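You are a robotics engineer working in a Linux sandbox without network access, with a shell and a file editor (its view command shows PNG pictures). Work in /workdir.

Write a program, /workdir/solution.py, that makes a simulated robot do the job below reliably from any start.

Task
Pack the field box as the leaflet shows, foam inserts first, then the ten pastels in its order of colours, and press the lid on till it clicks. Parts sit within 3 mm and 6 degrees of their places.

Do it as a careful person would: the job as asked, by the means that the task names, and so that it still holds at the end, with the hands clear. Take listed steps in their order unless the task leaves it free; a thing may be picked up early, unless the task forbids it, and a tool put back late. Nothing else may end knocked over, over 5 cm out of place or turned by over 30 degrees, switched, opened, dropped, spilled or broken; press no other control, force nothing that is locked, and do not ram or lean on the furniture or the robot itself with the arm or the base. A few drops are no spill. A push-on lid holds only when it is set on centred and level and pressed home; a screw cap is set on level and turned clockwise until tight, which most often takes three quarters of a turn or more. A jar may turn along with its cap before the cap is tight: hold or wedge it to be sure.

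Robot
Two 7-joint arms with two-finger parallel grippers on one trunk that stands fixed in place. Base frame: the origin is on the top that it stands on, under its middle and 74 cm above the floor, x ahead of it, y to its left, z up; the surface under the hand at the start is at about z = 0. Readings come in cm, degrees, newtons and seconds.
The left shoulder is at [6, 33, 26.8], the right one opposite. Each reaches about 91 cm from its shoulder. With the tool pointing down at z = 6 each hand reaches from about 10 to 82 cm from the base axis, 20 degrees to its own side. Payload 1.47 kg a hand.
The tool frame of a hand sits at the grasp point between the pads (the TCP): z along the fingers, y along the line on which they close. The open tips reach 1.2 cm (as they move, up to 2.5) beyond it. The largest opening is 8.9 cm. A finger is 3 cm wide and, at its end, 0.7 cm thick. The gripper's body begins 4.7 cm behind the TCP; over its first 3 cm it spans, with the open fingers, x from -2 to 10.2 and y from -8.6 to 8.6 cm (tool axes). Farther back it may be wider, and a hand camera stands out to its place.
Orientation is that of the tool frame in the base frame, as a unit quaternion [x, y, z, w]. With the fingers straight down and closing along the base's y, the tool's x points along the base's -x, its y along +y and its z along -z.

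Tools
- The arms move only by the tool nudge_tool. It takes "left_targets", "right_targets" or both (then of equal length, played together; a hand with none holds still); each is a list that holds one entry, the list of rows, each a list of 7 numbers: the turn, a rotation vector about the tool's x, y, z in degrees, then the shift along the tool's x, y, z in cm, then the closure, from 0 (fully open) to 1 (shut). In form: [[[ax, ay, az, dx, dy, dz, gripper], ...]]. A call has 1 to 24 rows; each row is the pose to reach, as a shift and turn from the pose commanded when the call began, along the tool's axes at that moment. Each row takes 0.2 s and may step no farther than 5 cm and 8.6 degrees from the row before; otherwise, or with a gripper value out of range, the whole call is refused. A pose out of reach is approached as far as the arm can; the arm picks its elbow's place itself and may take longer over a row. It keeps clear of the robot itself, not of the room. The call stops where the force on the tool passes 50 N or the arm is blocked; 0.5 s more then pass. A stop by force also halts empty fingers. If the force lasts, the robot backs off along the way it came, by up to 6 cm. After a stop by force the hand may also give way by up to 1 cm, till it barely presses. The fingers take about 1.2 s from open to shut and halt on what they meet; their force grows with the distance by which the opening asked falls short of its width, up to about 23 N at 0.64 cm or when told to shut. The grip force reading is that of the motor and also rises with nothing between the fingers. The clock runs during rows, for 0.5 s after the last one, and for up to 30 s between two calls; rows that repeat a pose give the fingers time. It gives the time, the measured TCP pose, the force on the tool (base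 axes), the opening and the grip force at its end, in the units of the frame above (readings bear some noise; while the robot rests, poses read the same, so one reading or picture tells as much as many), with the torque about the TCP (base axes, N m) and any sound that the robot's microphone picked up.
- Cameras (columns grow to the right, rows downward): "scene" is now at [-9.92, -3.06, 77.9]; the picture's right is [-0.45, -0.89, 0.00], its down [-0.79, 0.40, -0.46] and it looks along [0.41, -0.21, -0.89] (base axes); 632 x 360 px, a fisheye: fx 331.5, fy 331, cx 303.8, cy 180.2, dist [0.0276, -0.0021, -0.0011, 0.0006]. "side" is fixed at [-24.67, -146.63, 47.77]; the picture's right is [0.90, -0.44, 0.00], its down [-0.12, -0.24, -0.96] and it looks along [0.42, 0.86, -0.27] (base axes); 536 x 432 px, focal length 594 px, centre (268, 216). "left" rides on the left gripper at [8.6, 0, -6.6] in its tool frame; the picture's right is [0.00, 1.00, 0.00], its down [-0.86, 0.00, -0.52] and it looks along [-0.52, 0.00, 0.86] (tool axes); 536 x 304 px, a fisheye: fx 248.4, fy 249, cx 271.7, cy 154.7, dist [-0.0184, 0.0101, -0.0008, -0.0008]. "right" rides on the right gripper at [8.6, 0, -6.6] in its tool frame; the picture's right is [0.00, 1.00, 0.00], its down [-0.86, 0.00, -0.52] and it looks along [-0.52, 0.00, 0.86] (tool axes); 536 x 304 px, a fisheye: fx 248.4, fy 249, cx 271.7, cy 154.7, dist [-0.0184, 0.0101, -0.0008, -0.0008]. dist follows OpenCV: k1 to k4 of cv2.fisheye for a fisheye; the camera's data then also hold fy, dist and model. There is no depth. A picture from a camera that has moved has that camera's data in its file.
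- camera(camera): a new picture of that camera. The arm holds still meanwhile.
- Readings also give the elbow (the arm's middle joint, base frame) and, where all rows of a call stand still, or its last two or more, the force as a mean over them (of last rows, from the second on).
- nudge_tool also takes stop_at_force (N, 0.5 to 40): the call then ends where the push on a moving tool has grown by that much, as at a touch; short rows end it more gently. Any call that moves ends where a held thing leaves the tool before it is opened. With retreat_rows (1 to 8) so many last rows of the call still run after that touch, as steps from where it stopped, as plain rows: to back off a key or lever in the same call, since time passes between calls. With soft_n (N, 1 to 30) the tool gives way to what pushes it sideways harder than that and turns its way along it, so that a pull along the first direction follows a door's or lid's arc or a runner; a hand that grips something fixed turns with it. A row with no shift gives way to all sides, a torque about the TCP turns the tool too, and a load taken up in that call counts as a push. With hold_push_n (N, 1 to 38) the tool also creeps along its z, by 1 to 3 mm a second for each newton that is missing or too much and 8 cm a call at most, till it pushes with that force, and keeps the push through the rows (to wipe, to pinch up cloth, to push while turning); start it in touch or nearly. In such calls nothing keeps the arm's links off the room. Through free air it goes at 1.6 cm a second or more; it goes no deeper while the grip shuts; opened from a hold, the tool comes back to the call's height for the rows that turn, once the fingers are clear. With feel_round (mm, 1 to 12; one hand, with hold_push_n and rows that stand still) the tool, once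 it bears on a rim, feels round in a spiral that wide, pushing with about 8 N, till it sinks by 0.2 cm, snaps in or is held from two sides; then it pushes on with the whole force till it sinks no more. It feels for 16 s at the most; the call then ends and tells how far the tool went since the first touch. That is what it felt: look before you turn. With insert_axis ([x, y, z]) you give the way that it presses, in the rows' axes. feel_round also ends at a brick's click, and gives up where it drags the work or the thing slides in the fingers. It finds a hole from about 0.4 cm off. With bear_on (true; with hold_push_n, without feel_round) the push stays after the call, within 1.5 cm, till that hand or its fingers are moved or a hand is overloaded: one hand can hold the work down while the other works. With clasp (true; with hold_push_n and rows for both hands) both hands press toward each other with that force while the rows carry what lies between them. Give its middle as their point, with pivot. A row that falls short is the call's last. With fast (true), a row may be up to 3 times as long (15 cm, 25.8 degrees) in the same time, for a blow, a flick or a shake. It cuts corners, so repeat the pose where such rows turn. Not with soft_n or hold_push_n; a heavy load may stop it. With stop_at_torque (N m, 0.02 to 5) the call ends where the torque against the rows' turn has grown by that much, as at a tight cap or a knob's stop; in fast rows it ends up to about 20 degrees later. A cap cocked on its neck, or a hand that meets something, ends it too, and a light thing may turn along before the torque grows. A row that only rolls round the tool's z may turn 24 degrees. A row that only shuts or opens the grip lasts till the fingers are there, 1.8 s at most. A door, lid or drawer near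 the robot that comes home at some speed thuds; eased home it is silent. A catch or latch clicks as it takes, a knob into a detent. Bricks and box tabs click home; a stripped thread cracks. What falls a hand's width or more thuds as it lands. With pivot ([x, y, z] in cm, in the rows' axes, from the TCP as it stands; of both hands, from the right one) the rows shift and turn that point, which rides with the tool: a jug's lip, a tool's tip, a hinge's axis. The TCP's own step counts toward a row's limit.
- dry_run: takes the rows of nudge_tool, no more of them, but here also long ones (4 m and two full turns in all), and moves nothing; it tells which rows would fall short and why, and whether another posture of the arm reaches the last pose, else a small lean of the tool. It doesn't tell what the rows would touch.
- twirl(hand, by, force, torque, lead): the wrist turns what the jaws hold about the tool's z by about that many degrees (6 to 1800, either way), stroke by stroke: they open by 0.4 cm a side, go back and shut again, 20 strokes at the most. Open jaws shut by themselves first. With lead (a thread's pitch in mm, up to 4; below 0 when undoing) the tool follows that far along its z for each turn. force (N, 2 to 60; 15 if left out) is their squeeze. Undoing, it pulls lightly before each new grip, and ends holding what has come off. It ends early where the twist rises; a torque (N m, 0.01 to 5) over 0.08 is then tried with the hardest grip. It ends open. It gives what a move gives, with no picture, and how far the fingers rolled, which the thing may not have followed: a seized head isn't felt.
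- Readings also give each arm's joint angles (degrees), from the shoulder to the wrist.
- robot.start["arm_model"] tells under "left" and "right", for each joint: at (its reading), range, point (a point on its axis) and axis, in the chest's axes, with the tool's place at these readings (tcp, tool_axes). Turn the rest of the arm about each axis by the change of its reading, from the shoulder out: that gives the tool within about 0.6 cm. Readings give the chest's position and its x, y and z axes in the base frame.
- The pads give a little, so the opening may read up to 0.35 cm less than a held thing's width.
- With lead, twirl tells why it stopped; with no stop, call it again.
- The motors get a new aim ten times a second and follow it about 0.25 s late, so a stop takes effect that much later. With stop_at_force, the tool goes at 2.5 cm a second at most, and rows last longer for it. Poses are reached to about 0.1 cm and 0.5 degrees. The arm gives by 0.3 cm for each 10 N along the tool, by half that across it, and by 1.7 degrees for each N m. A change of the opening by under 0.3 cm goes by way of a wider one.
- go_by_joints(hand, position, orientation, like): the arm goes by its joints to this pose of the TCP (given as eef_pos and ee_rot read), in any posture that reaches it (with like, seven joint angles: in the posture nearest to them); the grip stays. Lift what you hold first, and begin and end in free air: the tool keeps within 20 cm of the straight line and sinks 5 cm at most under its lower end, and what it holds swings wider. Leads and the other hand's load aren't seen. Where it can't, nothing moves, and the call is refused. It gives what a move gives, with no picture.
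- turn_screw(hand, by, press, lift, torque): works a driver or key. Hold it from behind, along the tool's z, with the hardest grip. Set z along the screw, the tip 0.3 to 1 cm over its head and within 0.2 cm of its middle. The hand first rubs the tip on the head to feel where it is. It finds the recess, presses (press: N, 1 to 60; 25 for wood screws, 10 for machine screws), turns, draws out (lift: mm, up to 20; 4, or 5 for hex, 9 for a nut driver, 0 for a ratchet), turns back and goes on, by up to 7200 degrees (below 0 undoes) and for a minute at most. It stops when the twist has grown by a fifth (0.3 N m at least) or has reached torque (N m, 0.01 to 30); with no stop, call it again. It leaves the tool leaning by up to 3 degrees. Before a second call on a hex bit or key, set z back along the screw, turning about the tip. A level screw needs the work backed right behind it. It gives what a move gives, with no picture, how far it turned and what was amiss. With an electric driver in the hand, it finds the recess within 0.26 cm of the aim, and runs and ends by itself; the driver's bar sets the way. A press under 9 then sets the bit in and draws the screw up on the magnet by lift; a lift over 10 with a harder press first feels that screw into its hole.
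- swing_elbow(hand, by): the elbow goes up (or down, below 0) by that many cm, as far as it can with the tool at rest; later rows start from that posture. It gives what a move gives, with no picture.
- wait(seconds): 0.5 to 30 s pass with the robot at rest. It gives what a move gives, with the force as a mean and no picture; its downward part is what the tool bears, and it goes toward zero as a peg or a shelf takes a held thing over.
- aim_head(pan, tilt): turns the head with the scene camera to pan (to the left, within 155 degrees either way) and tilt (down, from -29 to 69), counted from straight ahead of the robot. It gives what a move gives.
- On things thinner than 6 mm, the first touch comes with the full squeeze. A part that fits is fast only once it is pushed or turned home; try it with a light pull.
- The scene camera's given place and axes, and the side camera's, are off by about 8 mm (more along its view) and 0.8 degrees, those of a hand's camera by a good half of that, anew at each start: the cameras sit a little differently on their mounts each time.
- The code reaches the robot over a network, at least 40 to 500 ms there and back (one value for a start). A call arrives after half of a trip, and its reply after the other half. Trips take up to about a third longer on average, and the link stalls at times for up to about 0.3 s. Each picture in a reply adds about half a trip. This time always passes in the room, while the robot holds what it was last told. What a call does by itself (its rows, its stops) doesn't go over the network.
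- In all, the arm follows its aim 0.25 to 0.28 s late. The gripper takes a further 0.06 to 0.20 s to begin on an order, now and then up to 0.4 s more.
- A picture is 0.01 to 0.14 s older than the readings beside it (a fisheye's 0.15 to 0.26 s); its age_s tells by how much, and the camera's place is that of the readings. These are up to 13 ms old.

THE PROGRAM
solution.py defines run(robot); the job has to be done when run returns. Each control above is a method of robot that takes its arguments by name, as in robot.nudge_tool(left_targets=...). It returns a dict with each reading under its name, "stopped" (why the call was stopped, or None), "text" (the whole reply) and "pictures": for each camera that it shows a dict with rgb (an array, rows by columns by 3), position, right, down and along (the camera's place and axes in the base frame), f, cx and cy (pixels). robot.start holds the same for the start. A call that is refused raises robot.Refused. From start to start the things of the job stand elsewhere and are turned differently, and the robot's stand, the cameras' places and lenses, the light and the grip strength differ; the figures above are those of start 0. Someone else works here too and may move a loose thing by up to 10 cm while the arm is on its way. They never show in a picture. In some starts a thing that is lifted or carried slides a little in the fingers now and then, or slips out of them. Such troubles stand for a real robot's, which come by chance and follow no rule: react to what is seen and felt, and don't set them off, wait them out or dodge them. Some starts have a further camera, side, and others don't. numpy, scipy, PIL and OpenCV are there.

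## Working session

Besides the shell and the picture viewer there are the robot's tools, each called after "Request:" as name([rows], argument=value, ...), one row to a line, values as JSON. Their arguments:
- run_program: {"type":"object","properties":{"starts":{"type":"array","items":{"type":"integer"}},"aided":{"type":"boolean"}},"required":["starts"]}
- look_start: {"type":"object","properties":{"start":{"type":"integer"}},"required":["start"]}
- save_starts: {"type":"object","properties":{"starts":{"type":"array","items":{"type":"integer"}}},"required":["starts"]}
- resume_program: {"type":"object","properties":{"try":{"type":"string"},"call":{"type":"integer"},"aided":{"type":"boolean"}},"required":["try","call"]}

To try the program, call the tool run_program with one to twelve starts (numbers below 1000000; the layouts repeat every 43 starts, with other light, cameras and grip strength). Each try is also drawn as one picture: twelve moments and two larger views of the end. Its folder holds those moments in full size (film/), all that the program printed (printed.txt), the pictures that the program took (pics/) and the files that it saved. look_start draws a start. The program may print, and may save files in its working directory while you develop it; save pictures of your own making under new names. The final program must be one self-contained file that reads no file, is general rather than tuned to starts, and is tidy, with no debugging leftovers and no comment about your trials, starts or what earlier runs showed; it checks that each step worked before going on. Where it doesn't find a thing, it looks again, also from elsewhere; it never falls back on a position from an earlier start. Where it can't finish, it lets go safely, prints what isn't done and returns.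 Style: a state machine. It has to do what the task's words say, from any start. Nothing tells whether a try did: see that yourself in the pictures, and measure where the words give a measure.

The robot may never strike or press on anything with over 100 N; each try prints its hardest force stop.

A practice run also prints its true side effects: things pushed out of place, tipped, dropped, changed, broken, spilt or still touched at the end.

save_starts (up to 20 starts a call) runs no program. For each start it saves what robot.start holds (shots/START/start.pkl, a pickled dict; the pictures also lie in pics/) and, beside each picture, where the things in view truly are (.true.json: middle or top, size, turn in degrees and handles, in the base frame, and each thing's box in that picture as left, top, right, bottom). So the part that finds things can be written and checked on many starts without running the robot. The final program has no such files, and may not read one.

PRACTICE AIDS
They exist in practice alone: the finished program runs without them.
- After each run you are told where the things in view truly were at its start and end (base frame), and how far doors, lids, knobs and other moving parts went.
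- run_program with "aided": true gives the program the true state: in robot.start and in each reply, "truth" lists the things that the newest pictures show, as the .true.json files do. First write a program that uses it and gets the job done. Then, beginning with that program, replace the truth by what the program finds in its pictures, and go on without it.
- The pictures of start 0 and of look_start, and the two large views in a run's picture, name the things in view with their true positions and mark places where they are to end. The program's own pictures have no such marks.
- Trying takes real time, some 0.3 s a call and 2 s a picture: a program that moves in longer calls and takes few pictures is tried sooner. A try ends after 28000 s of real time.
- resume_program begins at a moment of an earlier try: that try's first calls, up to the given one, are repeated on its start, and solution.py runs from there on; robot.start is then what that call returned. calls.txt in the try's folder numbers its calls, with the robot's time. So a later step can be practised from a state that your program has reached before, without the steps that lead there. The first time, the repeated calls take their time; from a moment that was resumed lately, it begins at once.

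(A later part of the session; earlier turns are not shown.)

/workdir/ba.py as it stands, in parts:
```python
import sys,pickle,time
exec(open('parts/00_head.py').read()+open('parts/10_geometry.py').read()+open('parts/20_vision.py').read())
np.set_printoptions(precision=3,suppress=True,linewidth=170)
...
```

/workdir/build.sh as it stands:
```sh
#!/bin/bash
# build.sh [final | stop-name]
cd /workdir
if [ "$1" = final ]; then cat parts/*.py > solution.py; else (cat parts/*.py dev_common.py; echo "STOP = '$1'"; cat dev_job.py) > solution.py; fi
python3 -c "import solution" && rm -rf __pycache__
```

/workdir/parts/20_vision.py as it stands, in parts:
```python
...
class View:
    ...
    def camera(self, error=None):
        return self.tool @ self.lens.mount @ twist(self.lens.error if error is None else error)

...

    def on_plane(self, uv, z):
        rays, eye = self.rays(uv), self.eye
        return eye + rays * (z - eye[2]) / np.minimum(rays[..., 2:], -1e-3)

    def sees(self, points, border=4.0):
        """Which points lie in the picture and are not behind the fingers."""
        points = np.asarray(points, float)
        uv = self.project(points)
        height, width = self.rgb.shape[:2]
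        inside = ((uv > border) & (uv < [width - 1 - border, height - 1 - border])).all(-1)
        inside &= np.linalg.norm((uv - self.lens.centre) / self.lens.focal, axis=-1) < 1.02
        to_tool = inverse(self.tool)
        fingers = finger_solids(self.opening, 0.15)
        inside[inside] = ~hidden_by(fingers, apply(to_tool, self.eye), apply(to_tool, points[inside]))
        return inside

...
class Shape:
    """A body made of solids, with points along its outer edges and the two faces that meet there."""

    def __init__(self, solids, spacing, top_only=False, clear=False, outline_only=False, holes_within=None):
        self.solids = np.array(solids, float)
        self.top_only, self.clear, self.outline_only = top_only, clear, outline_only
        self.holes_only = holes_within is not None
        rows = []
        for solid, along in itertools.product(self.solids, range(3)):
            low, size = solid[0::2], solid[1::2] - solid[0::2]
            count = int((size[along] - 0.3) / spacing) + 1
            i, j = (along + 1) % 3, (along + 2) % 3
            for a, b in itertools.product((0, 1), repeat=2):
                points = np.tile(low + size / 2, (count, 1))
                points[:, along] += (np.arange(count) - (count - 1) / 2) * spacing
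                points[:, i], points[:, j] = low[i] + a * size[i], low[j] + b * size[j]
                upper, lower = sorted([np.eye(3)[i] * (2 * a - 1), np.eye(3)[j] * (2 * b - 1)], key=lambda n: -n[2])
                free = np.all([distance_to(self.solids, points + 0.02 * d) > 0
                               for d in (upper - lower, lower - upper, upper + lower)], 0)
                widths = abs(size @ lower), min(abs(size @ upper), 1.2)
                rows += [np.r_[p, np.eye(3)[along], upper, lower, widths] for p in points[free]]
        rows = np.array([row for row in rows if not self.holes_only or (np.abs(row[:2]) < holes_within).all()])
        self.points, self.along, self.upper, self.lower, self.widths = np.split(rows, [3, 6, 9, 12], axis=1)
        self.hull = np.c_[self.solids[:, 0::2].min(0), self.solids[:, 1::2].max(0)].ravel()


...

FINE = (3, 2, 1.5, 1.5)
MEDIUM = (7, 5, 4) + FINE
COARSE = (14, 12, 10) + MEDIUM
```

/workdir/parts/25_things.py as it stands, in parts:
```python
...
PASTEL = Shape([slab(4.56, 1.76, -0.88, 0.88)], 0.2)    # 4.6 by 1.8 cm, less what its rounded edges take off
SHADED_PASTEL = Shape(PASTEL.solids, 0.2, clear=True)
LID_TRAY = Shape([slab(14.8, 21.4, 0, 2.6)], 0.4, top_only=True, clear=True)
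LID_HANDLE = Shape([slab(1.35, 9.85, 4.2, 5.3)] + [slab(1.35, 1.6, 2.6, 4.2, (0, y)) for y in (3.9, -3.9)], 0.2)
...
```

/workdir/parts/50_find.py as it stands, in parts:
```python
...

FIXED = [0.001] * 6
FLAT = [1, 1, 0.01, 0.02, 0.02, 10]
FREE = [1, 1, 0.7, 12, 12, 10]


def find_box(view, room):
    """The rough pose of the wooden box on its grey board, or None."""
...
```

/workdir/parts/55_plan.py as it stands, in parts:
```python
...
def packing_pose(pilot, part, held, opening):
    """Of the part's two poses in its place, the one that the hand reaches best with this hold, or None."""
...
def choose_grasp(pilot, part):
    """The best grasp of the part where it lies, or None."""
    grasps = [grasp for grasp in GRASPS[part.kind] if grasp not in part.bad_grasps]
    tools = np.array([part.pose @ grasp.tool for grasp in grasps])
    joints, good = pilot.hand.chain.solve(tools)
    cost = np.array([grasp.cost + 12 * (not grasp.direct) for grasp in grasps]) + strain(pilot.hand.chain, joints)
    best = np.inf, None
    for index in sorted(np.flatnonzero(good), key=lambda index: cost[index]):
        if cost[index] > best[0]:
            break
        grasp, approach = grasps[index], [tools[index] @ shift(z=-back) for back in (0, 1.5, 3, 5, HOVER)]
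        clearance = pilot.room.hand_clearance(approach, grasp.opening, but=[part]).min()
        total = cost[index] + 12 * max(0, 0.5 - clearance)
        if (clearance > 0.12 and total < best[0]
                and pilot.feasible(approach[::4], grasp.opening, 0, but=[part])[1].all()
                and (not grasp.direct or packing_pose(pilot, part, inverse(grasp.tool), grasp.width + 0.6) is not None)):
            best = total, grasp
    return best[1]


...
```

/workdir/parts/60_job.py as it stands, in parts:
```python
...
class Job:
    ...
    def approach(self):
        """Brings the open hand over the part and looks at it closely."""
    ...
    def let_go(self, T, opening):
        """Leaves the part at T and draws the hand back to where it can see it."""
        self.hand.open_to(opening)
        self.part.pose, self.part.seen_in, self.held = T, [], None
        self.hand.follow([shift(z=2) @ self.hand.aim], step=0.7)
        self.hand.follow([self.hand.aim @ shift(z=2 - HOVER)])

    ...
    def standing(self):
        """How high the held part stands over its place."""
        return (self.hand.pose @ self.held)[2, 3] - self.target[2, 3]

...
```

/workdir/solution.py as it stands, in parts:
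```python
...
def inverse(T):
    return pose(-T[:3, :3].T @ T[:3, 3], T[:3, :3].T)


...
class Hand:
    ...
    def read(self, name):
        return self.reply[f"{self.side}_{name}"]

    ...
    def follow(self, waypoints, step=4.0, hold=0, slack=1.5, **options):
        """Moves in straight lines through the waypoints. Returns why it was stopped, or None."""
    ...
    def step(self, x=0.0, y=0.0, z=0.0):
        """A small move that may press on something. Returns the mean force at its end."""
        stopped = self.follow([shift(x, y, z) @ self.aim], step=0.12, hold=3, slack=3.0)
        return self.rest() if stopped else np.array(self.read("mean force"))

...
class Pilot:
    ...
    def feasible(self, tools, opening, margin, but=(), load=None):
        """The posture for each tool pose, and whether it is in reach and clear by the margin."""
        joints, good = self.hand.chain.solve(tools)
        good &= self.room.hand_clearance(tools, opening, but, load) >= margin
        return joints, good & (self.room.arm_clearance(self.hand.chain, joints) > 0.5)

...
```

```bash
cd /workdir; cat parts/60_job.py parts/90_run.py; cat dev_common.py dev_job.py
```

```text
# ---------------------------------------------------------------------------
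# The job, as a state machine: each state does one step and returns the next
# ---------------------------------------------------------------------------

class Job:
    BOX_VIEWS = ((0, 30, 20), (90, 25, 20), (0, 19, 0), (-90, 25, 20), (-150, 22, 0))    # yaw, distance, pitch
    SURVEY = ((-2, -32), (-18, -28), (-18, 0), (-8, 22))
    ATTEMPTS, MISSES = 8, 7
    GIVE = 0.012    # cm of sideways step for each newton
    CLICKS = ("snap", "click")

    def __init__(self, robot):
        self.hand, self.idle = Hand(robot, "right"), Hand(robot, "left")
        self.room = Room([self.hand.chain.shoulder, self.idle.chain.shoulder])
        self.pilot = Pilot(self.hand, self.room)
        self.views = []
        self.part = self.grasp = None
        self.held = None            # the held part's pose in the tool frame
        self.weight = 0.0
        self.target = self.search = None
        self.misses = 0
        self.contents_checked = False
        self.trouble = None

    def run(self):
        state = self.clear_the_view
        while state is not None:
            try:
                state = state()
            except self.hand.robot.Refused as refusal:
                state = self.report if self.trouble else self.give_up(f"a move was refused ({refusal})")

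    def give_up(self, trouble):
        self.trouble = trouble
        return self.finish

    # Getting to know the table

    def clear_the_view(self):
        """Draws the idle hand in toward its shoulder and raises the working one."""
        outward = self.idle.aim[:2, 3] - self.idle.chain.shoulder[:2]
        raised = at_height(self.idle.aim, 34)
        self.idle.follow([raised, shift(*outward * (27 / np.linalg.norm(outward) - 1)) @ raised])
        self.hand.follow([at_height(self.hand.aim, 32)])
        self.room.idle_hand = self.idle.pose
        return self.find_the_box

    def find_the_box(self):
        room = self.room
        for x, y in ((40, -22), (36, -38), (36, -8), (46, -30)):
            overview = self.pilot.look_at(np.array([x, y, 0.0]), 46, 0)
            room.box = overview and find_box(overview, room)
            if room.box is None:
                continue
            room.board, room.leaflet = room.box @ BOARD_FROM_BOX, find_leaflet([overview], room.box)
            self.swing_idle_hand_aside()
            views = [self.pilot.look_at(apply(room.box, BOX_RIM * UP), distance, yaw_of(room.box) + yaw, pitch)
                     for yaw, distance, pitch in self.BOX_VIEWS]
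            views = [view for view in views if view]
            room.box, match = calibrate(views, room.box) if views else (None, 0)
            if match > 0.75:
                room.board = room.box @ BOARD_FROM_BOX
                self.views = [overview] + views
                return self.read_the_leaflet
            self.hand.lens.error[:] = 0
            room.box = room.board = room.leaflet = None
        return self.give_up("the box was not found")

    def swing_idle_hand_aside(self):
        idle, room = self.idle, self.room
        axis = shift(*idle.chain.shoulder[:2])
        way = [axis @ turn("z", angle) @ inverse(axis) @ idle.aim for angle in range(10, 101, 10)]
        room.idle_hand = None
        if idle.pose[1, 3] < axis[1, 3] and Pilot(idle, room).feasible(way, idle.WIDEST, 5.0)[1].all():
            idle.follow(way)
        room.idle_hand = idle.pose

    def read_the_leaflet(self):
        room, views = self.room, self.views
        for y in (0, -12, 10, None):
            room.leaflet = find_leaflet(views, room.box)
            colours = room.leaflet is not None and read_leaflet(views, room.leaflet)
            if colours:
                room.parts = packing_list(colours)
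                return self.survey
            view = y is not None and self.pilot.look_at(apply(room.box, (8, y, 3)), 36, yaw_of(room.box), 40)
            views += [view] if view else []
        return self.give_up("the leaflet could not be read")

    def survey(self):
        """Looks over the whole table for the parts that are not packed, twice if one is missing."""
        room, views = self.room, []
        self.hand.open_to(self.hand.WIDEST)
        loose = [part for part in room.parts if not part.packed]
        for offset, yaw in ((0, 0), (7, 60), (-7, -60)):
            views += [self.pilot.look_at(apply(room.box, (x + offset, y - offset, 0)), 40, yaw_of(room.box) + yaw)
                      for x, y in self.SURVEY]
            views = [view for view in views if view]
            for part in loose:
                part.pose = None
            for part in loose:
                self.spot(part, views, apply(room.box, (-8, -8, 0)), 56)
            if all(part.pose is not None for part in loose):
                break
        return self.choose_part

    def spot(self, part, views, centre, radius):
        """Seeks the part around the centre, leaving out its twin; its pose becomes None if it is not seen."""
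        twins = [p.pose for p in self.room.parts if p is not part and p.colour == part.colour and p.pose is not None]
        found = sightings(part, views, self.room, centre, radius, 2 + len(twins) + (radius > 20)) if views else []
        part.pose = next((T for T in found if all(gap(T, twin)[0] > 3 for twin in twins)), None)
        part.seen_in = [] if part.pose is None else nearest_views(views, part.pose)

    # Taking one part

    def choose_part(self):
        part = self.part = next((part for part in self.room.parts if not part.packed), None)
        if part is None:
            return self.finish
        if part.kind == "lid" and not self.contents_checked:
            return self.check_contents
        part.attempts += 1
        if part.attempts > self.ATTEMPTS:
            return self.give_up(f"the {part.name} could not be {'found' if part.pose is None else 'packed'}")
        return self.survey if part.pose is None else self.approach

    def approach(self):
        """Brings the open hand over the part and looks at it closely."""
        hand, part = self.hand, self.part
        for _ in range(8):
            if part.kind != "lid" and self.room.is_in_place(part, part.pose):
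                part.packed = True
                break
            self.grasp = grasp = choose_grasp(self.pilot, part)
            if grasp is None:
                part.bad_grasps.clear()
                return self.look_again
            hand.closure = 1 - grasp.opening / hand.WIDEST
            tool = part.pose @ grasp.tool
            if not (self.pilot.travel(tool @ shift(z=-HOVER)) and hand.reaches(tool)):
                part.bad_grasps.add(grasp)
                continue
            seen = confirm(part, hand.look(), self.room)
            if seen is None:
                return self.look_again
            part.pose = seen
            distance, angle = gap(tool, part.pose @ grasp.tool)
            if distance < 0.7 and angle < 7:
                return self.pick
        return self.choose_part

    def look_again(self):
        """Looks for the part from higher up, round the place where it was last."""
        hand, part = self.hand, self.part
        centre, part.pose = part.pose[:3, 3] * [1, 1, 0], None
        hand.closure = 0
        view = self.pilot.look_at(centre, 30, yaw_of(self.room.box))
        if view and np.linalg.norm(centre - self.room.box[:3, 3]) < 20:
            follow_box(view, self.room)
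        self.spot(part, [view] if view else [], centre, 13 + part.hull[3])
        return self.choose_part

    def pick(self):
        hand, part, grasp = self.hand, self.part, self.grasp
        tool, hover = part.pose @ grasp.tool, hand.aim
        touched = hand.touch(tool @ shift(z=-2.5), 6, step=0.5) or hand.touch(tool, 4, step=0.25)
        if touched and gap(hand.pose, tool)[0] > 0.35:
            part.bad_grasps.add(grasp)
        elif hand.grip(grasp.width):
            part.pose, self.held = None, grasp.hold(inverse(hand.pose) @ part.pose)
            part.bad_grasps.clear()
            self.search, self.misses = None, 0
            hand.follow([shift(z=3) @ hand.aim], step=1.0, hold=2)
            return self.dropped if hand.lost_load else self.carry if grasp.direct else self.set_down
        else:
            hand.open_to(grasp.opening)
        hand.follow([hover])
        return self.look_again

    def load(self):
        """Points of the held part's sole, in the tool frame."""
        hull = self.part.hull
        sole = itertools.product(np.linspace(*hull[0:2], 5), np.linspace(*hull[2:4], 9), hull[4:5])
        return apply(self.held, list(sole))

    def look_in_hand(self):
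        """Measures how the part sits in the fingers. Returns the picture, or None if the part is gone."""
        hand, part = self.hand, self.part
        view = hand.look()
        if hand.lost_load:
            return None
        self.weight = -hand.read("mean force")[2]
        self.held = measure_hold(part, view, self.held, self.grasp.squeezed)
        return view

    def dropped(self):
        """Opens the empty hand; the part is to be sought under it."""
        hand = self.hand
        self.part.pose, self.held = hand.pose @ self.held, None
        hand.follow([shift(z=5) @ hand.aim])
        hand.open_to(hand.WIDEST)
        return self.look_again

    def let_go(self, T, opening):
        """Leaves the part at T and draws the hand back to where it can see it."""
        self.hand.open_to(opening)
        self.part.pose, self.part.seen_in, self.held = T, [], None
        self.hand.follow([shift(z=2) @ self.hand.aim], step=0.7)
        self.hand.follow([self.hand.aim @ shift(z=2 - HOVER)])

    def lower_and_let_go(self):
        """Levels the held part and leaves it on whatever lies under it."""
        hand = self.hand
        here = hand.pose @ self.held
        level = flat(*here[:3, 3], yaw_of(here)) @ inverse(self.held)
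        hand.follow([level])
        hand.touch(shift(z=-here[2, 3] - self.part.hull[4] - 0.5) @ level, 3, step=0.2)
        self.let_go(hand.pose @ self.held, self.grasp.opening)

    def set_down(self):
        """Lays the part on free ground, from where it can be taken with a direct grasp."""
        spot = free_spot(self.pilot, self.part, self.held, self.grasp.opening)
        if spot is not None:
            self.pilot.travel(shift(z=2.5) @ spot @ inverse(self.held), self.load())
        if not self.look_in_hand():
            return self.dropped
        self.lower_and_let_go()
        return self.choose_part

    # Putting it in its place

    def over_target(self):
        """The tool pose from which the held part and its place are seen together."""
        height = self.part.entry + (7 if self.part.kind == "lid" else 1.4)
        return shift(z=height) @ self.target @ inverse(self.held)

    def standing(self):
        """How high the held part stands over its place."""
        return (self.hand.pose @ self.held)[2, 3] - self.target[2, 3]

    def carry(self):
        self.target = packing_pose(self.pilot, self.part, self.held, self.grasp.width)
        if self.target is not None and self.pilot.travel(self.over_target(), self.load()):
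            return self.take_aim
        return self.dropped if self.hand.lost_load else self.set_down

    def take_aim(self):
        """Measures the hold and the place in one picture; looks from higher up if the box is not there."""
        hand, part = self.hand, self.part
        over = hand.pose
        for rise in (0, 16):
            if rise:
                hand.follow([shift(z=rise) @ hand.aim])
            view = self.look_in_hand()
            if view is None:
                return self.dropped
            shape = BOX_THROUGH_LID if part.kind == "lid" else BOX
            if follow_box(view, self.room, [(view.tool @ self.held, part.opaque)], shape):
                break
        else:
            return self.set_down
        self.target = packing_pose(self.pilot, part, self.held, self.grasp.width)
        if self.target is None or self.misses >= self.MISSES:
            return self.set_down
        distance, angle = gap(over, self.over_target())
        if distance > 1.5 or angle > 10:
            self.misses += 1
            return self.carry
        tool = self.target @ inverse(self.held)
        if self.search is None or not self.search.still_holds(tool):
            self.search = HoleSearch(tool)
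        return self.insert

    def insert(self):
        """Lowers the part past the rim in small steps; where it is held up, notes on which side.

        Over the rim the hand keeps to its line, and under it, it gives way to the walls."""
        hand, part = self.hand, self.part
        tool, force = self.target @ shift(*self.search.best()) @ inverse(self.held), np.zeros(3)
        hand.settle(shift(z=part.entry + 0.45) @ tool)
        for _ in range(12):
            depth = part.entry - self.standing()
            if hand.lost_load:
                return self.dropped
            if force[2] > 2.5:
                break
            if depth > 0.36:
                return self.press_lid if part.kind == "lid" else self.release
            sideways = 0.7 * (tool - hand.pose)[:2, 3] if depth < 0 else self.GIVE * force[:2]
            force = hand.step(*sideways, -0.15) + self.weight * UP
        offset = (inverse(self.target) @ hand.pose @ self.held)[:2, 3]
        self.search.missed(offset, self.contact_point() / part.hull[1:4:2])
        return self.withdraw

    def contact_point(self):
        """Where the held part bears on something, along the x and y of its place."""
        force, torque = self.hand.weigh()
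        force[2] += self.weight
        sole = apply(self.hand.pose @ self.held, self.part.hull[4] * UP)
        torque = torque + np.cross(self.hand.pose[:3, 3] - sole, force)
        return (np.cross(UP, torque) / max(force[2], 2.0) @ self.target[:3, :3])[:2]

    def withdraw(self):
        """Lifts the part straight out after a miss."""
        self.misses += 1
        self.hand.follow([at_height(self.hand.aim, self.over_target()[2, 3])], step=0.5)
        return self.take_aim

    def release(self):
        """Lowers the part as far as the fingers allow, and lets go."""
        rest = self.standing() - (0.25 if self.part.kind == "pastel" else 0.1)
        if rest > 0.1:
            self.hand.touch(shift(z=-rest) @ self.hand.aim, 6, step=0.15)
        self.let_go(self.target, self.grasp.width + 0.9)
        return self.check_part

    def check_part(self):
        """Looks whether the part sits in its place, if need be again from higher up."""
        part, room = self.part, self.room
        for near in (True, False):
            view = self.hand.look() if near else self.pilot.look_at(part.pose[:3, 3], 24, yaw_of(room.box), 15)
            if view and follow_box(view, room, [(part.pose, part.solids)]):
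                seated = seated_pose(part, view, room)
                if seated is not None:
                    part.packed, part.pose = True, seated
                    return self.choose_part
        return self.look_again

    # Closing the box

    def check_contents(self):
        """Looks over all pastels once more before the lid goes on; one that is in doubt is seen to again."""
        room = self.room
        self.contents_checked = True
        self.hand.closure = 0
        doubtful = [part for part in room.parts if part.kind == "pastel"]
        for yaw in (0, 90):
            view = doubtful and self.pilot.look_at(apply(room.box, BOX_RIM * UP), 25, yaw_of(room.box) + yaw, 15)
            if view and follow_box(view, room):
                doubtful = [part for part in doubtful if seated_pose(part, view, room) is None]
        for part in doubtful:
            part.packed, part.pose = False, None
        return self.choose_part

    def press_lid(self):
        """Presses the lid home till it clicks, giving way sideways so that the box stays where it is."""
        hand, force = self.hand, np.zeros(3)
        hand.heard = ""
        for _ in range(26):
            force = hand.step(*self.GIVE * force[:2], -0.14)
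            stuck = force[2] > 10 and self.standing() > 0.35
            if stuck or force[2] > 38 or any(sound in hand.heard for sound in self.CLICKS):
                break
        hand.follow([hand.pose], step=0.25, hold=2, slack=3.0)
        if not any(sound in hand.heard for sound in self.CLICKS):
            return self.withdraw
        self.let_go(self.target, self.grasp.opening)
        self.part.packed = True
        return self.choose_part

    def finish(self):
        """Lets go of anything that is still held and takes the hand clear."""
        if self.held is not None:
            self.lower_and_let_go()
        self.hand.follow([at_height(self.hand.aim, max(self.hand.aim[2, 3], 22))])
        return self.report

    def report(self):
        if self.trouble:
            left = ", ".join(part.name for part in self.room.parts if not part.packed) or "all parts"
            print(f"Not done: {self.trouble}. Still to be packed: {left}.")
        else:
            print("The box is packed and its lid has clicked home.")
        return None


def run(robot):
    Job(robot).run()


# ---- development harness ----
import pickle, traceback, time as _time
np.set_printoptions(precision=2, suppress=True, linewidth=170)
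LOG = []
TRUTH = []
class Spy:
    def __init__(s, robot): s.r = robot; s.start = robot.start; s.Refused = robot.Refused; s.t = 0; s.n = 0; s.lines = []
    def __getattr__(s, name):
        def call(**kw):
            s.n += 1
            try: r = getattr(s.r, name)(**kw)
            except s.r.Refused as e:
                s.lines.append(f'{s.n} {name} REFUSED {e}'); raise
            if r.get('truth') is not None and name == 'camera': TRUTH[:] = r['truth']
            s.t = r.get('time_s', s.t)
            o = {k: v for k, v in kw.items() if 'targets' not in k and k not in ('position', 'orientation', 'like', 'hand')}
            extra = {k: v for k, v in r.items() if not k.startswith(('left_', 'right_', 'chest', 'head', 'right joints', 'left joints', 'stopped ', 'stops so')) and k not in ('text', 'truth', 'pictures', 'time_s', 'taken') and v is not None}
            if name not in ('camera', 'wait') or extra:
                s.lines.append(f"{s.n} {s.t} {name[:5]} {o or ''} p{r.get('right_eef_pos')} f{r.get('right_mean force', r.get('right_force'))} w{r.get('right_grip_width')} m{r.get('right_moment')} {str(extra or '')[:110]}")
            return r
        return call
SPY = [None]
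def say(*a):
    SPY[0].lines.append('# ' + ' '.join(str(x) for x in a))
_look = Hand.look
TAG = ['']
def _spy_look(self):
    v = _look(self)
    LOG.append(dict(n=SPY[0].n, tag=TAG[0], tool=v.tool, opening=v.opening, error=v.lens.error.copy(), truth=list(TRUTH)))
    SPY[0].lines.append(f'{SPY[0].n} look #{len(LOG) - 1} {TAG[0]}')
    return v
Hand.look = _spy_look
def harness(robot, body):
    SPY[0] = Spy(robot)
    try: body(SPY[0])
    except Exception:
        SPY[0].lines.append(traceback.format_exc()); print('CRASH', traceback.format_exc()[-600:])
    start = dict(SPY[0].start); start.pop('truth', None)
    start['pictures'] = {n: {k: v for k, v in p.items() if k != 'rgb'} for n, p in start['pictures'].items()}
    tool = pose(start['right_eef_pos'], Rotation.from_quat(start['right_ee_rot']).as_matrix())
    pickle.dump(dict(log=LOG, pic=start['pictures']['right'], tool=tool, start=start), open('log.pkl', 'wb'))
    open('trace.txt', 'w').write('\n'.join(SPY[0].lines) + '\n')
def true_box():
    ts = list(TRUTH) + list(SPY[0].start.get('truth', []))
    return [t for t in ts if 'field box' in t['name']][0], [t for t in ts if 'leaflet' in t['name']][0]
def true_pose(t, z=None):
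    return flat(t['centre'][0], t['centre'][1], t['centre'][2] if z is None else z, t['yaw'] + 90)
_fit = fit
FITS = []; LAST = []
def fit(*a, **k):
    r = _fit(*a, **k); FITS.append(r[1]); LAST[:] = [r[0]]; return r
def rel(T, U): return untwist(inverse(U) @ T)
def true_of(job):
    p = job.part
    if p is None: return None
    c = [t for t in TRUTH if (p.colour if p.kind == 'pastel' else p.kind) in t['name']]
    return c
_missed = HoleSearch.missed
MISS = [0]
def _m(self, o, c):
    _missed(self, o, c); MISS[0] += 1; say('MISS at', o, 'contact', c, 'next', self.best())
HoleSearch.missed = _m
def _run(self, state=None):
    state = state or self.clear_the_view; n = 0; self.events = []
    while state is not None:
        name = state.__name__; TAG[0] = name + ' ' + (self.part.name if self.part else '')
        say('=====', TAG[0]); FITS.clear(); t0 = _time.process_time(); first = len(LOG)
        before = None if self.held is None else self.held.copy()
        state = state(); n += 1
        info = f'-> {state and state.__name__} cpu {_time.process_time() - t0:.1f} fits {np.array(FITS[-4:])}'
        p = self.part
        if name == 'approach' and p.pose is not None and self.grasp:
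            g = self.grasp
            info += f' pose {p.pose[:3, 3]} yaw {yaw_of(p.pose):.1f} tilt {tilt_of(p.pose):.1f} grasp w{g.width} o{g.opening:.1f} d{g.direct} lean {tilt_of(g.tool):.0f} at {g.tool[:2, 3]} q {self.hand.joints} true {[(t["centre"], t["yaw"], t["tilt"]) for t in true_of(self)]}'
        if name in ('take_aim', 'set_down') and self.held is not None:
            info += f' held {rel(self.held, inverse(self.grasp.tool))} est {(self.hand.pose @ self.held)[:3, 3]} true {[t["centre"] for t in true_of(self)]}'
        if name == 'check_contents': info += f' all {np.array(FITS)}'
        if name == 'check_part' and p.pose is not None: info += f' at {rel(LAST[0], self.target)}'
        for l in LOG[first:]:
            l.update(held=self.held, held0=before, parts=[(q.name, q.pose, q.packed) for q in self.room.parts], box=self.room.box, board=self.room.board, leaflet=self.room.leaflet, grey=self.hand.lens.grey, target=getattr(self, 'target', None))
        say(info)
        if state is not None and (state.__name__ in ('look_again', 'dropped', 'set_down', 'withdraw') or state.__name__ == 'survey' and n > 5 or name == 'take_aim' and state.__name__ == 'carry'):
            self.events.append(f"{p.colour}:{name}>{state.__name__}")
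        if STOP and p is not None and p.name.startswith(STOP): break
        if n > 400 or STOP and len(self.events) > 3: break
    print('t', SPY[0].t, 'looks', len(LOG), 'misses', MISS[0], ' '.join(self.events))
Job.run = _run
def run(robot): harness(robot, lambda r: Job(r).run())
```

```bash
cd /workdir; cp -r parts parts_v3
cat > parts/00_head.py <<'EOF'
"""Packs the field box: the two foam inserts, the ten pastels in the leaflet's order, then the lid.

The right hand does the work, guided by its own camera. Each thing is first sought by its colour and
then measured by fitting the edges of its shape to the pictures. The state machine is the class Job.
"""

import itertools

import cv2
import numpy as np
from scipy import ndimage
from scipy.optimize import linear_sum_assignment
from scipy.spatial.transform import Rotation
EOF
python3 - <<'EOF'
import re
def sub(path, old, new):
    s = open(path).read()
    assert s.count(old) == 1, (path, old, s.count(old))
    open(path, 'w').write(s.replace(old, new))

sub('parts/20_vision.py', '''    """A body made of solids, with points along its outer edges and the two faces that meet there."""
''', '''    """A body made of solids, with points along its outer edges and the two faces that meet there.

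    The options choose what is sought in pictures: only the edges of top faces (top_only), faint steps in
    colour of either sign (clear), only the outline in a keyed view (outline_only), or only the rims of
    the holes within that range of x and y (holes_within)."""
''')
sub('parts/20_vision.py', '''FINE = (3, 2, 1.5, 1.5)
''', '''# How far, in pixels, each round of a fit looks for edges.
FINE = (3, 2, 1.5, 1.5)
''')
sub('parts/20_vision.py', '''COARSE = (14, 12, 10) + MEDIUM
''', '''COARSE = (14, 12, 10) + MEDIUM

# How far a fit may shift a pose along its x, y and z and turn it about them.
FIXED = [0.001] * 6
FLAT = [1, 1, 0.01, 0.02, 0.02, 10]
FREE = [1, 1, 0.7, 12, 12, 10]
''')
sub('parts/50_find.py', '''FIXED = [0.001] * 6
FLAT = [1, 1, 0.01, 0.02, 0.02, 10]
FREE = [1, 1, 0.7, 12, 12, 10]


''', '')
sub('parts/25_things.py', '''SHADED_PASTEL = Shape(PASTEL.solids, 0.2, clear=True)
''', '''SHADED_PASTEL = Shape(PASTEL.solids, 0.2, clear=True)    # as it shows in the shade between the fingers
''')
sub('parts/55_plan.py', '''        if (clearance > 0.12 and total < best[0]
                and pilot.feasible(approach[::4], grasp.opening, 0, but=[part])[1].all()
                and (not grasp.direct or packing_pose(pilot, part, inverse(grasp.tool), grasp.width + 0.6) is not None)):
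            best = total, grasp
''', '''        if clearance <= 0.12 or total >= best[0]:
            continue
        packable = not grasp.direct or packing_pose(pilot, part, inverse(grasp.tool), grasp.width + 0.6) is not None
        if packable and pilot.feasible(approach[::4], grasp.opening, 0, but=[part])[1].all():
            best = total, grasp
''')
sub('parts/60_job.py', '''        hand.follow([hand.pose], step=0.25, hold=2, slack=3.0)
        if not any(sound in hand.heard for sound in self.CLICKS):
            return self.withdraw
        self.let_go(self.target, self.grasp.opening)
        self.part.packed = True
        return self.choose_part
''', '''        hand.follow([hand.pose], step=0.25, hold=2, slack=3.0)
        if not (self.clicked() or self.lid_is_fast()):
            return self.withdraw
        self.let_go(self.target, self.grasp.opening)
        self.part.packed = True
        return self.choose_part

    def clicked(self):
        return any(sound in self.hand.heard for sound in self.CLICKS)

    def lid_is_fast(self):
        """Whether the lid is all the way down and a light pull takes up more than its own weight."""
        return self.standing() < 0.2 and -self.hand.step(z=0.4)[2] > self.weight + 1.5
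''')
sub('parts/60_job.py', '''            if stuck or force[2] > 38 or any(sound in hand.heard for sound in self.CLICKS):
''', '''            if stuck or force[2] > 38 or self.clicked():
''')
EOF
./build.sh final; awk 'length > 120 {print FILENAME": "FNR": "length}' parts/*.py; python3 -m pyflakes solution.py 2>&1 | head; python3 - <<'EOF'
import re, ast
src = open('/workdir/solution.py').read()
t = ast.parse(src)
names = set()
for n in ast.walk(t):
    if isinstance(n, (ast.FunctionDef, ast.ClassDef)): names.add(n.name)
    if isinstance(n, ast.Assign):
        for tg in n.targets:
            for x in ast.walk(tg):
                if isinstance(x, ast.Name): names.add(x.id)
                if isinstance(x, ast.Attribute): names.add(x.attr)
for nm in sorted(names):
    if len(re.findall(r'\b'+nm+r'\b', src)) < 2: print('unused', nm)
EOF
./tr.sh 016_start53 '===== press_lid' 30; cat tr.sh
```

```text
python3.13: No module named pyflakes
unused on_plane
# ===== press_lid lid
539 890.5 nudge  p[37.68,-24.98,8.2] f[0.11,-0.01,-2.64] w1.37 m[0.0,0.0,0.0] 
540 892.2 nudge  p[37.69,-24.99,8.14] f[0.04,-0.18,-2.19] w1.37 m[0.05,0.01,-0.02] 
541 893.8 nudge  p[37.67,-24.99,7.98] f[0.2,-0.2,-2.2] w1.37 m[0.02,0.03,0.01] 
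542 895.4 nudge  p[37.7,-25.02,7.88] f[-0.15,-0.67,-0.54] w1.37 m[0.09,0.02,0.03] 
543 897.1 nudge  p[37.71,-25.02,7.87] f[-0.73,-1.27,2.25] w1.37 m[0.11,0.06,-0.02] 
544 898.7 nudge  p[37.72,-25.02,7.87] f[-1.82,-1.45,5.31] w1.37 m[0.17,0.08,-0.01] 
545 900.3 nudge  p[37.72,-25.01,7.86] f[-1.65,-0.65,9.07] w1.37 m[0.06,0.17,-0.02] 
546 901.9 nudge  p[37.74,-25.0,7.86] f[-2.96,-2.94,11.97] w1.37 m[0.12,0.18,0.0] 
547 903.5 nudge  p[37.77,-25.02,7.84] f[-3.91,-1.48,14.42] w1.37 m[0.05,0.22,0.0] 
548 905.2 nudge  p[37.78,-25.02,7.83] f[-3.49,-1.1,17.5] w1.37 m[0.07,0.23,-0.03] 
549 906.8 nudge  p[37.79,-25.01,7.82] f[-4.16,-1.08,19.72] w1.37 m[0.06,0.22,0.02] 
550 908.4 nudge  p[37.74,-25.02,7.74] f[-3.75,-2.88,21.26] w1.37 m[-0.25,0.12,-0.14] {'heard': 'snap'}
551 910.4 nudge  p[37.69,-25.03,7.74] f[2.91,0.79,-0.69] w1.37 m[-0.03,0.09,0.04] 
552 912.0 nudge  p[37.67,-25.04,7.73] f[0.57,0.08,-0.26] w3.98 m[-0.01,0.0,-0.02] 
553 913.3 nudge  p[37.67,-25.04,9.74] f[-0.2,-0.5,-0.3] w3.98 m[-0.01,0.02,-0.01] 
554 914.3 nudge  p[37.5,-25.01,15.74] f[0.5,0.2,0.1] w3.98 m[0.0,-0.01,-0.01] 
# -> choose_part cpu 0.1 fits []
# ===== choose_part lid
# -> finish cpu 0.0 fits []
# ===== finish 
555 915.3 nudge  p[37.48,-24.96,21.97] f[-0.5,0.2,-0.2] w3.98 m[0.03,-0.02,-0.03] 
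# -> report cpu 0.0 fits []
# ===== report 
# -> None cpu 0.0 fits []
#!/bin/bash
# tr.sh run from-pattern count
f=$(ls -d /workdir/runs/$1)/trace.txt
awk -v p="$2" -v k="${4:-1}" '$0~p{c++} c>=k{print}' $f | head -${3:-60} | sed -E "s/'stopped': 'stopped in row/STOP row/; s/\(the readings are from after the stop\)//; s/the commanded pose[^']*//; s/, /,/g" | cut -c1-${W:-230}
```

```bash
cd /workdir; grep -l on_plane *.py | grep -v solution; python3 - <<'EOF'
p='/workdir/parts/20_vision.py'
s=open(p).read()
old='''    def on_plane(self, uv, z):
        rays, eye = self.rays(uv), self.eye
        return eye + rays * (z - eye[2]) / np.minimum(rays[..., 2:], -1e-3)

'''
assert old in s
s=s.replace(old,'')
open(p,'w').write(s)
EOF
grep -n "\.rays(\|def rays" parts/*.py
```

```text
t11.py
parts/20_vision.py:95:    def rays(self, uv):
```

```bash
cd /workdir; python3 - <<'EOF'
p='/workdir/parts/20_vision.py'
s=open(p).read()
i=s.index('    def rays(self, uv):'); j=s.index('    def sees(self')
s=s[:i]+s[j:]
open(p,'w').write(s)
EOF
grep -n "rays(" *.py | grep -v solution | head; ./build.sh
```

```text
(no output)
```

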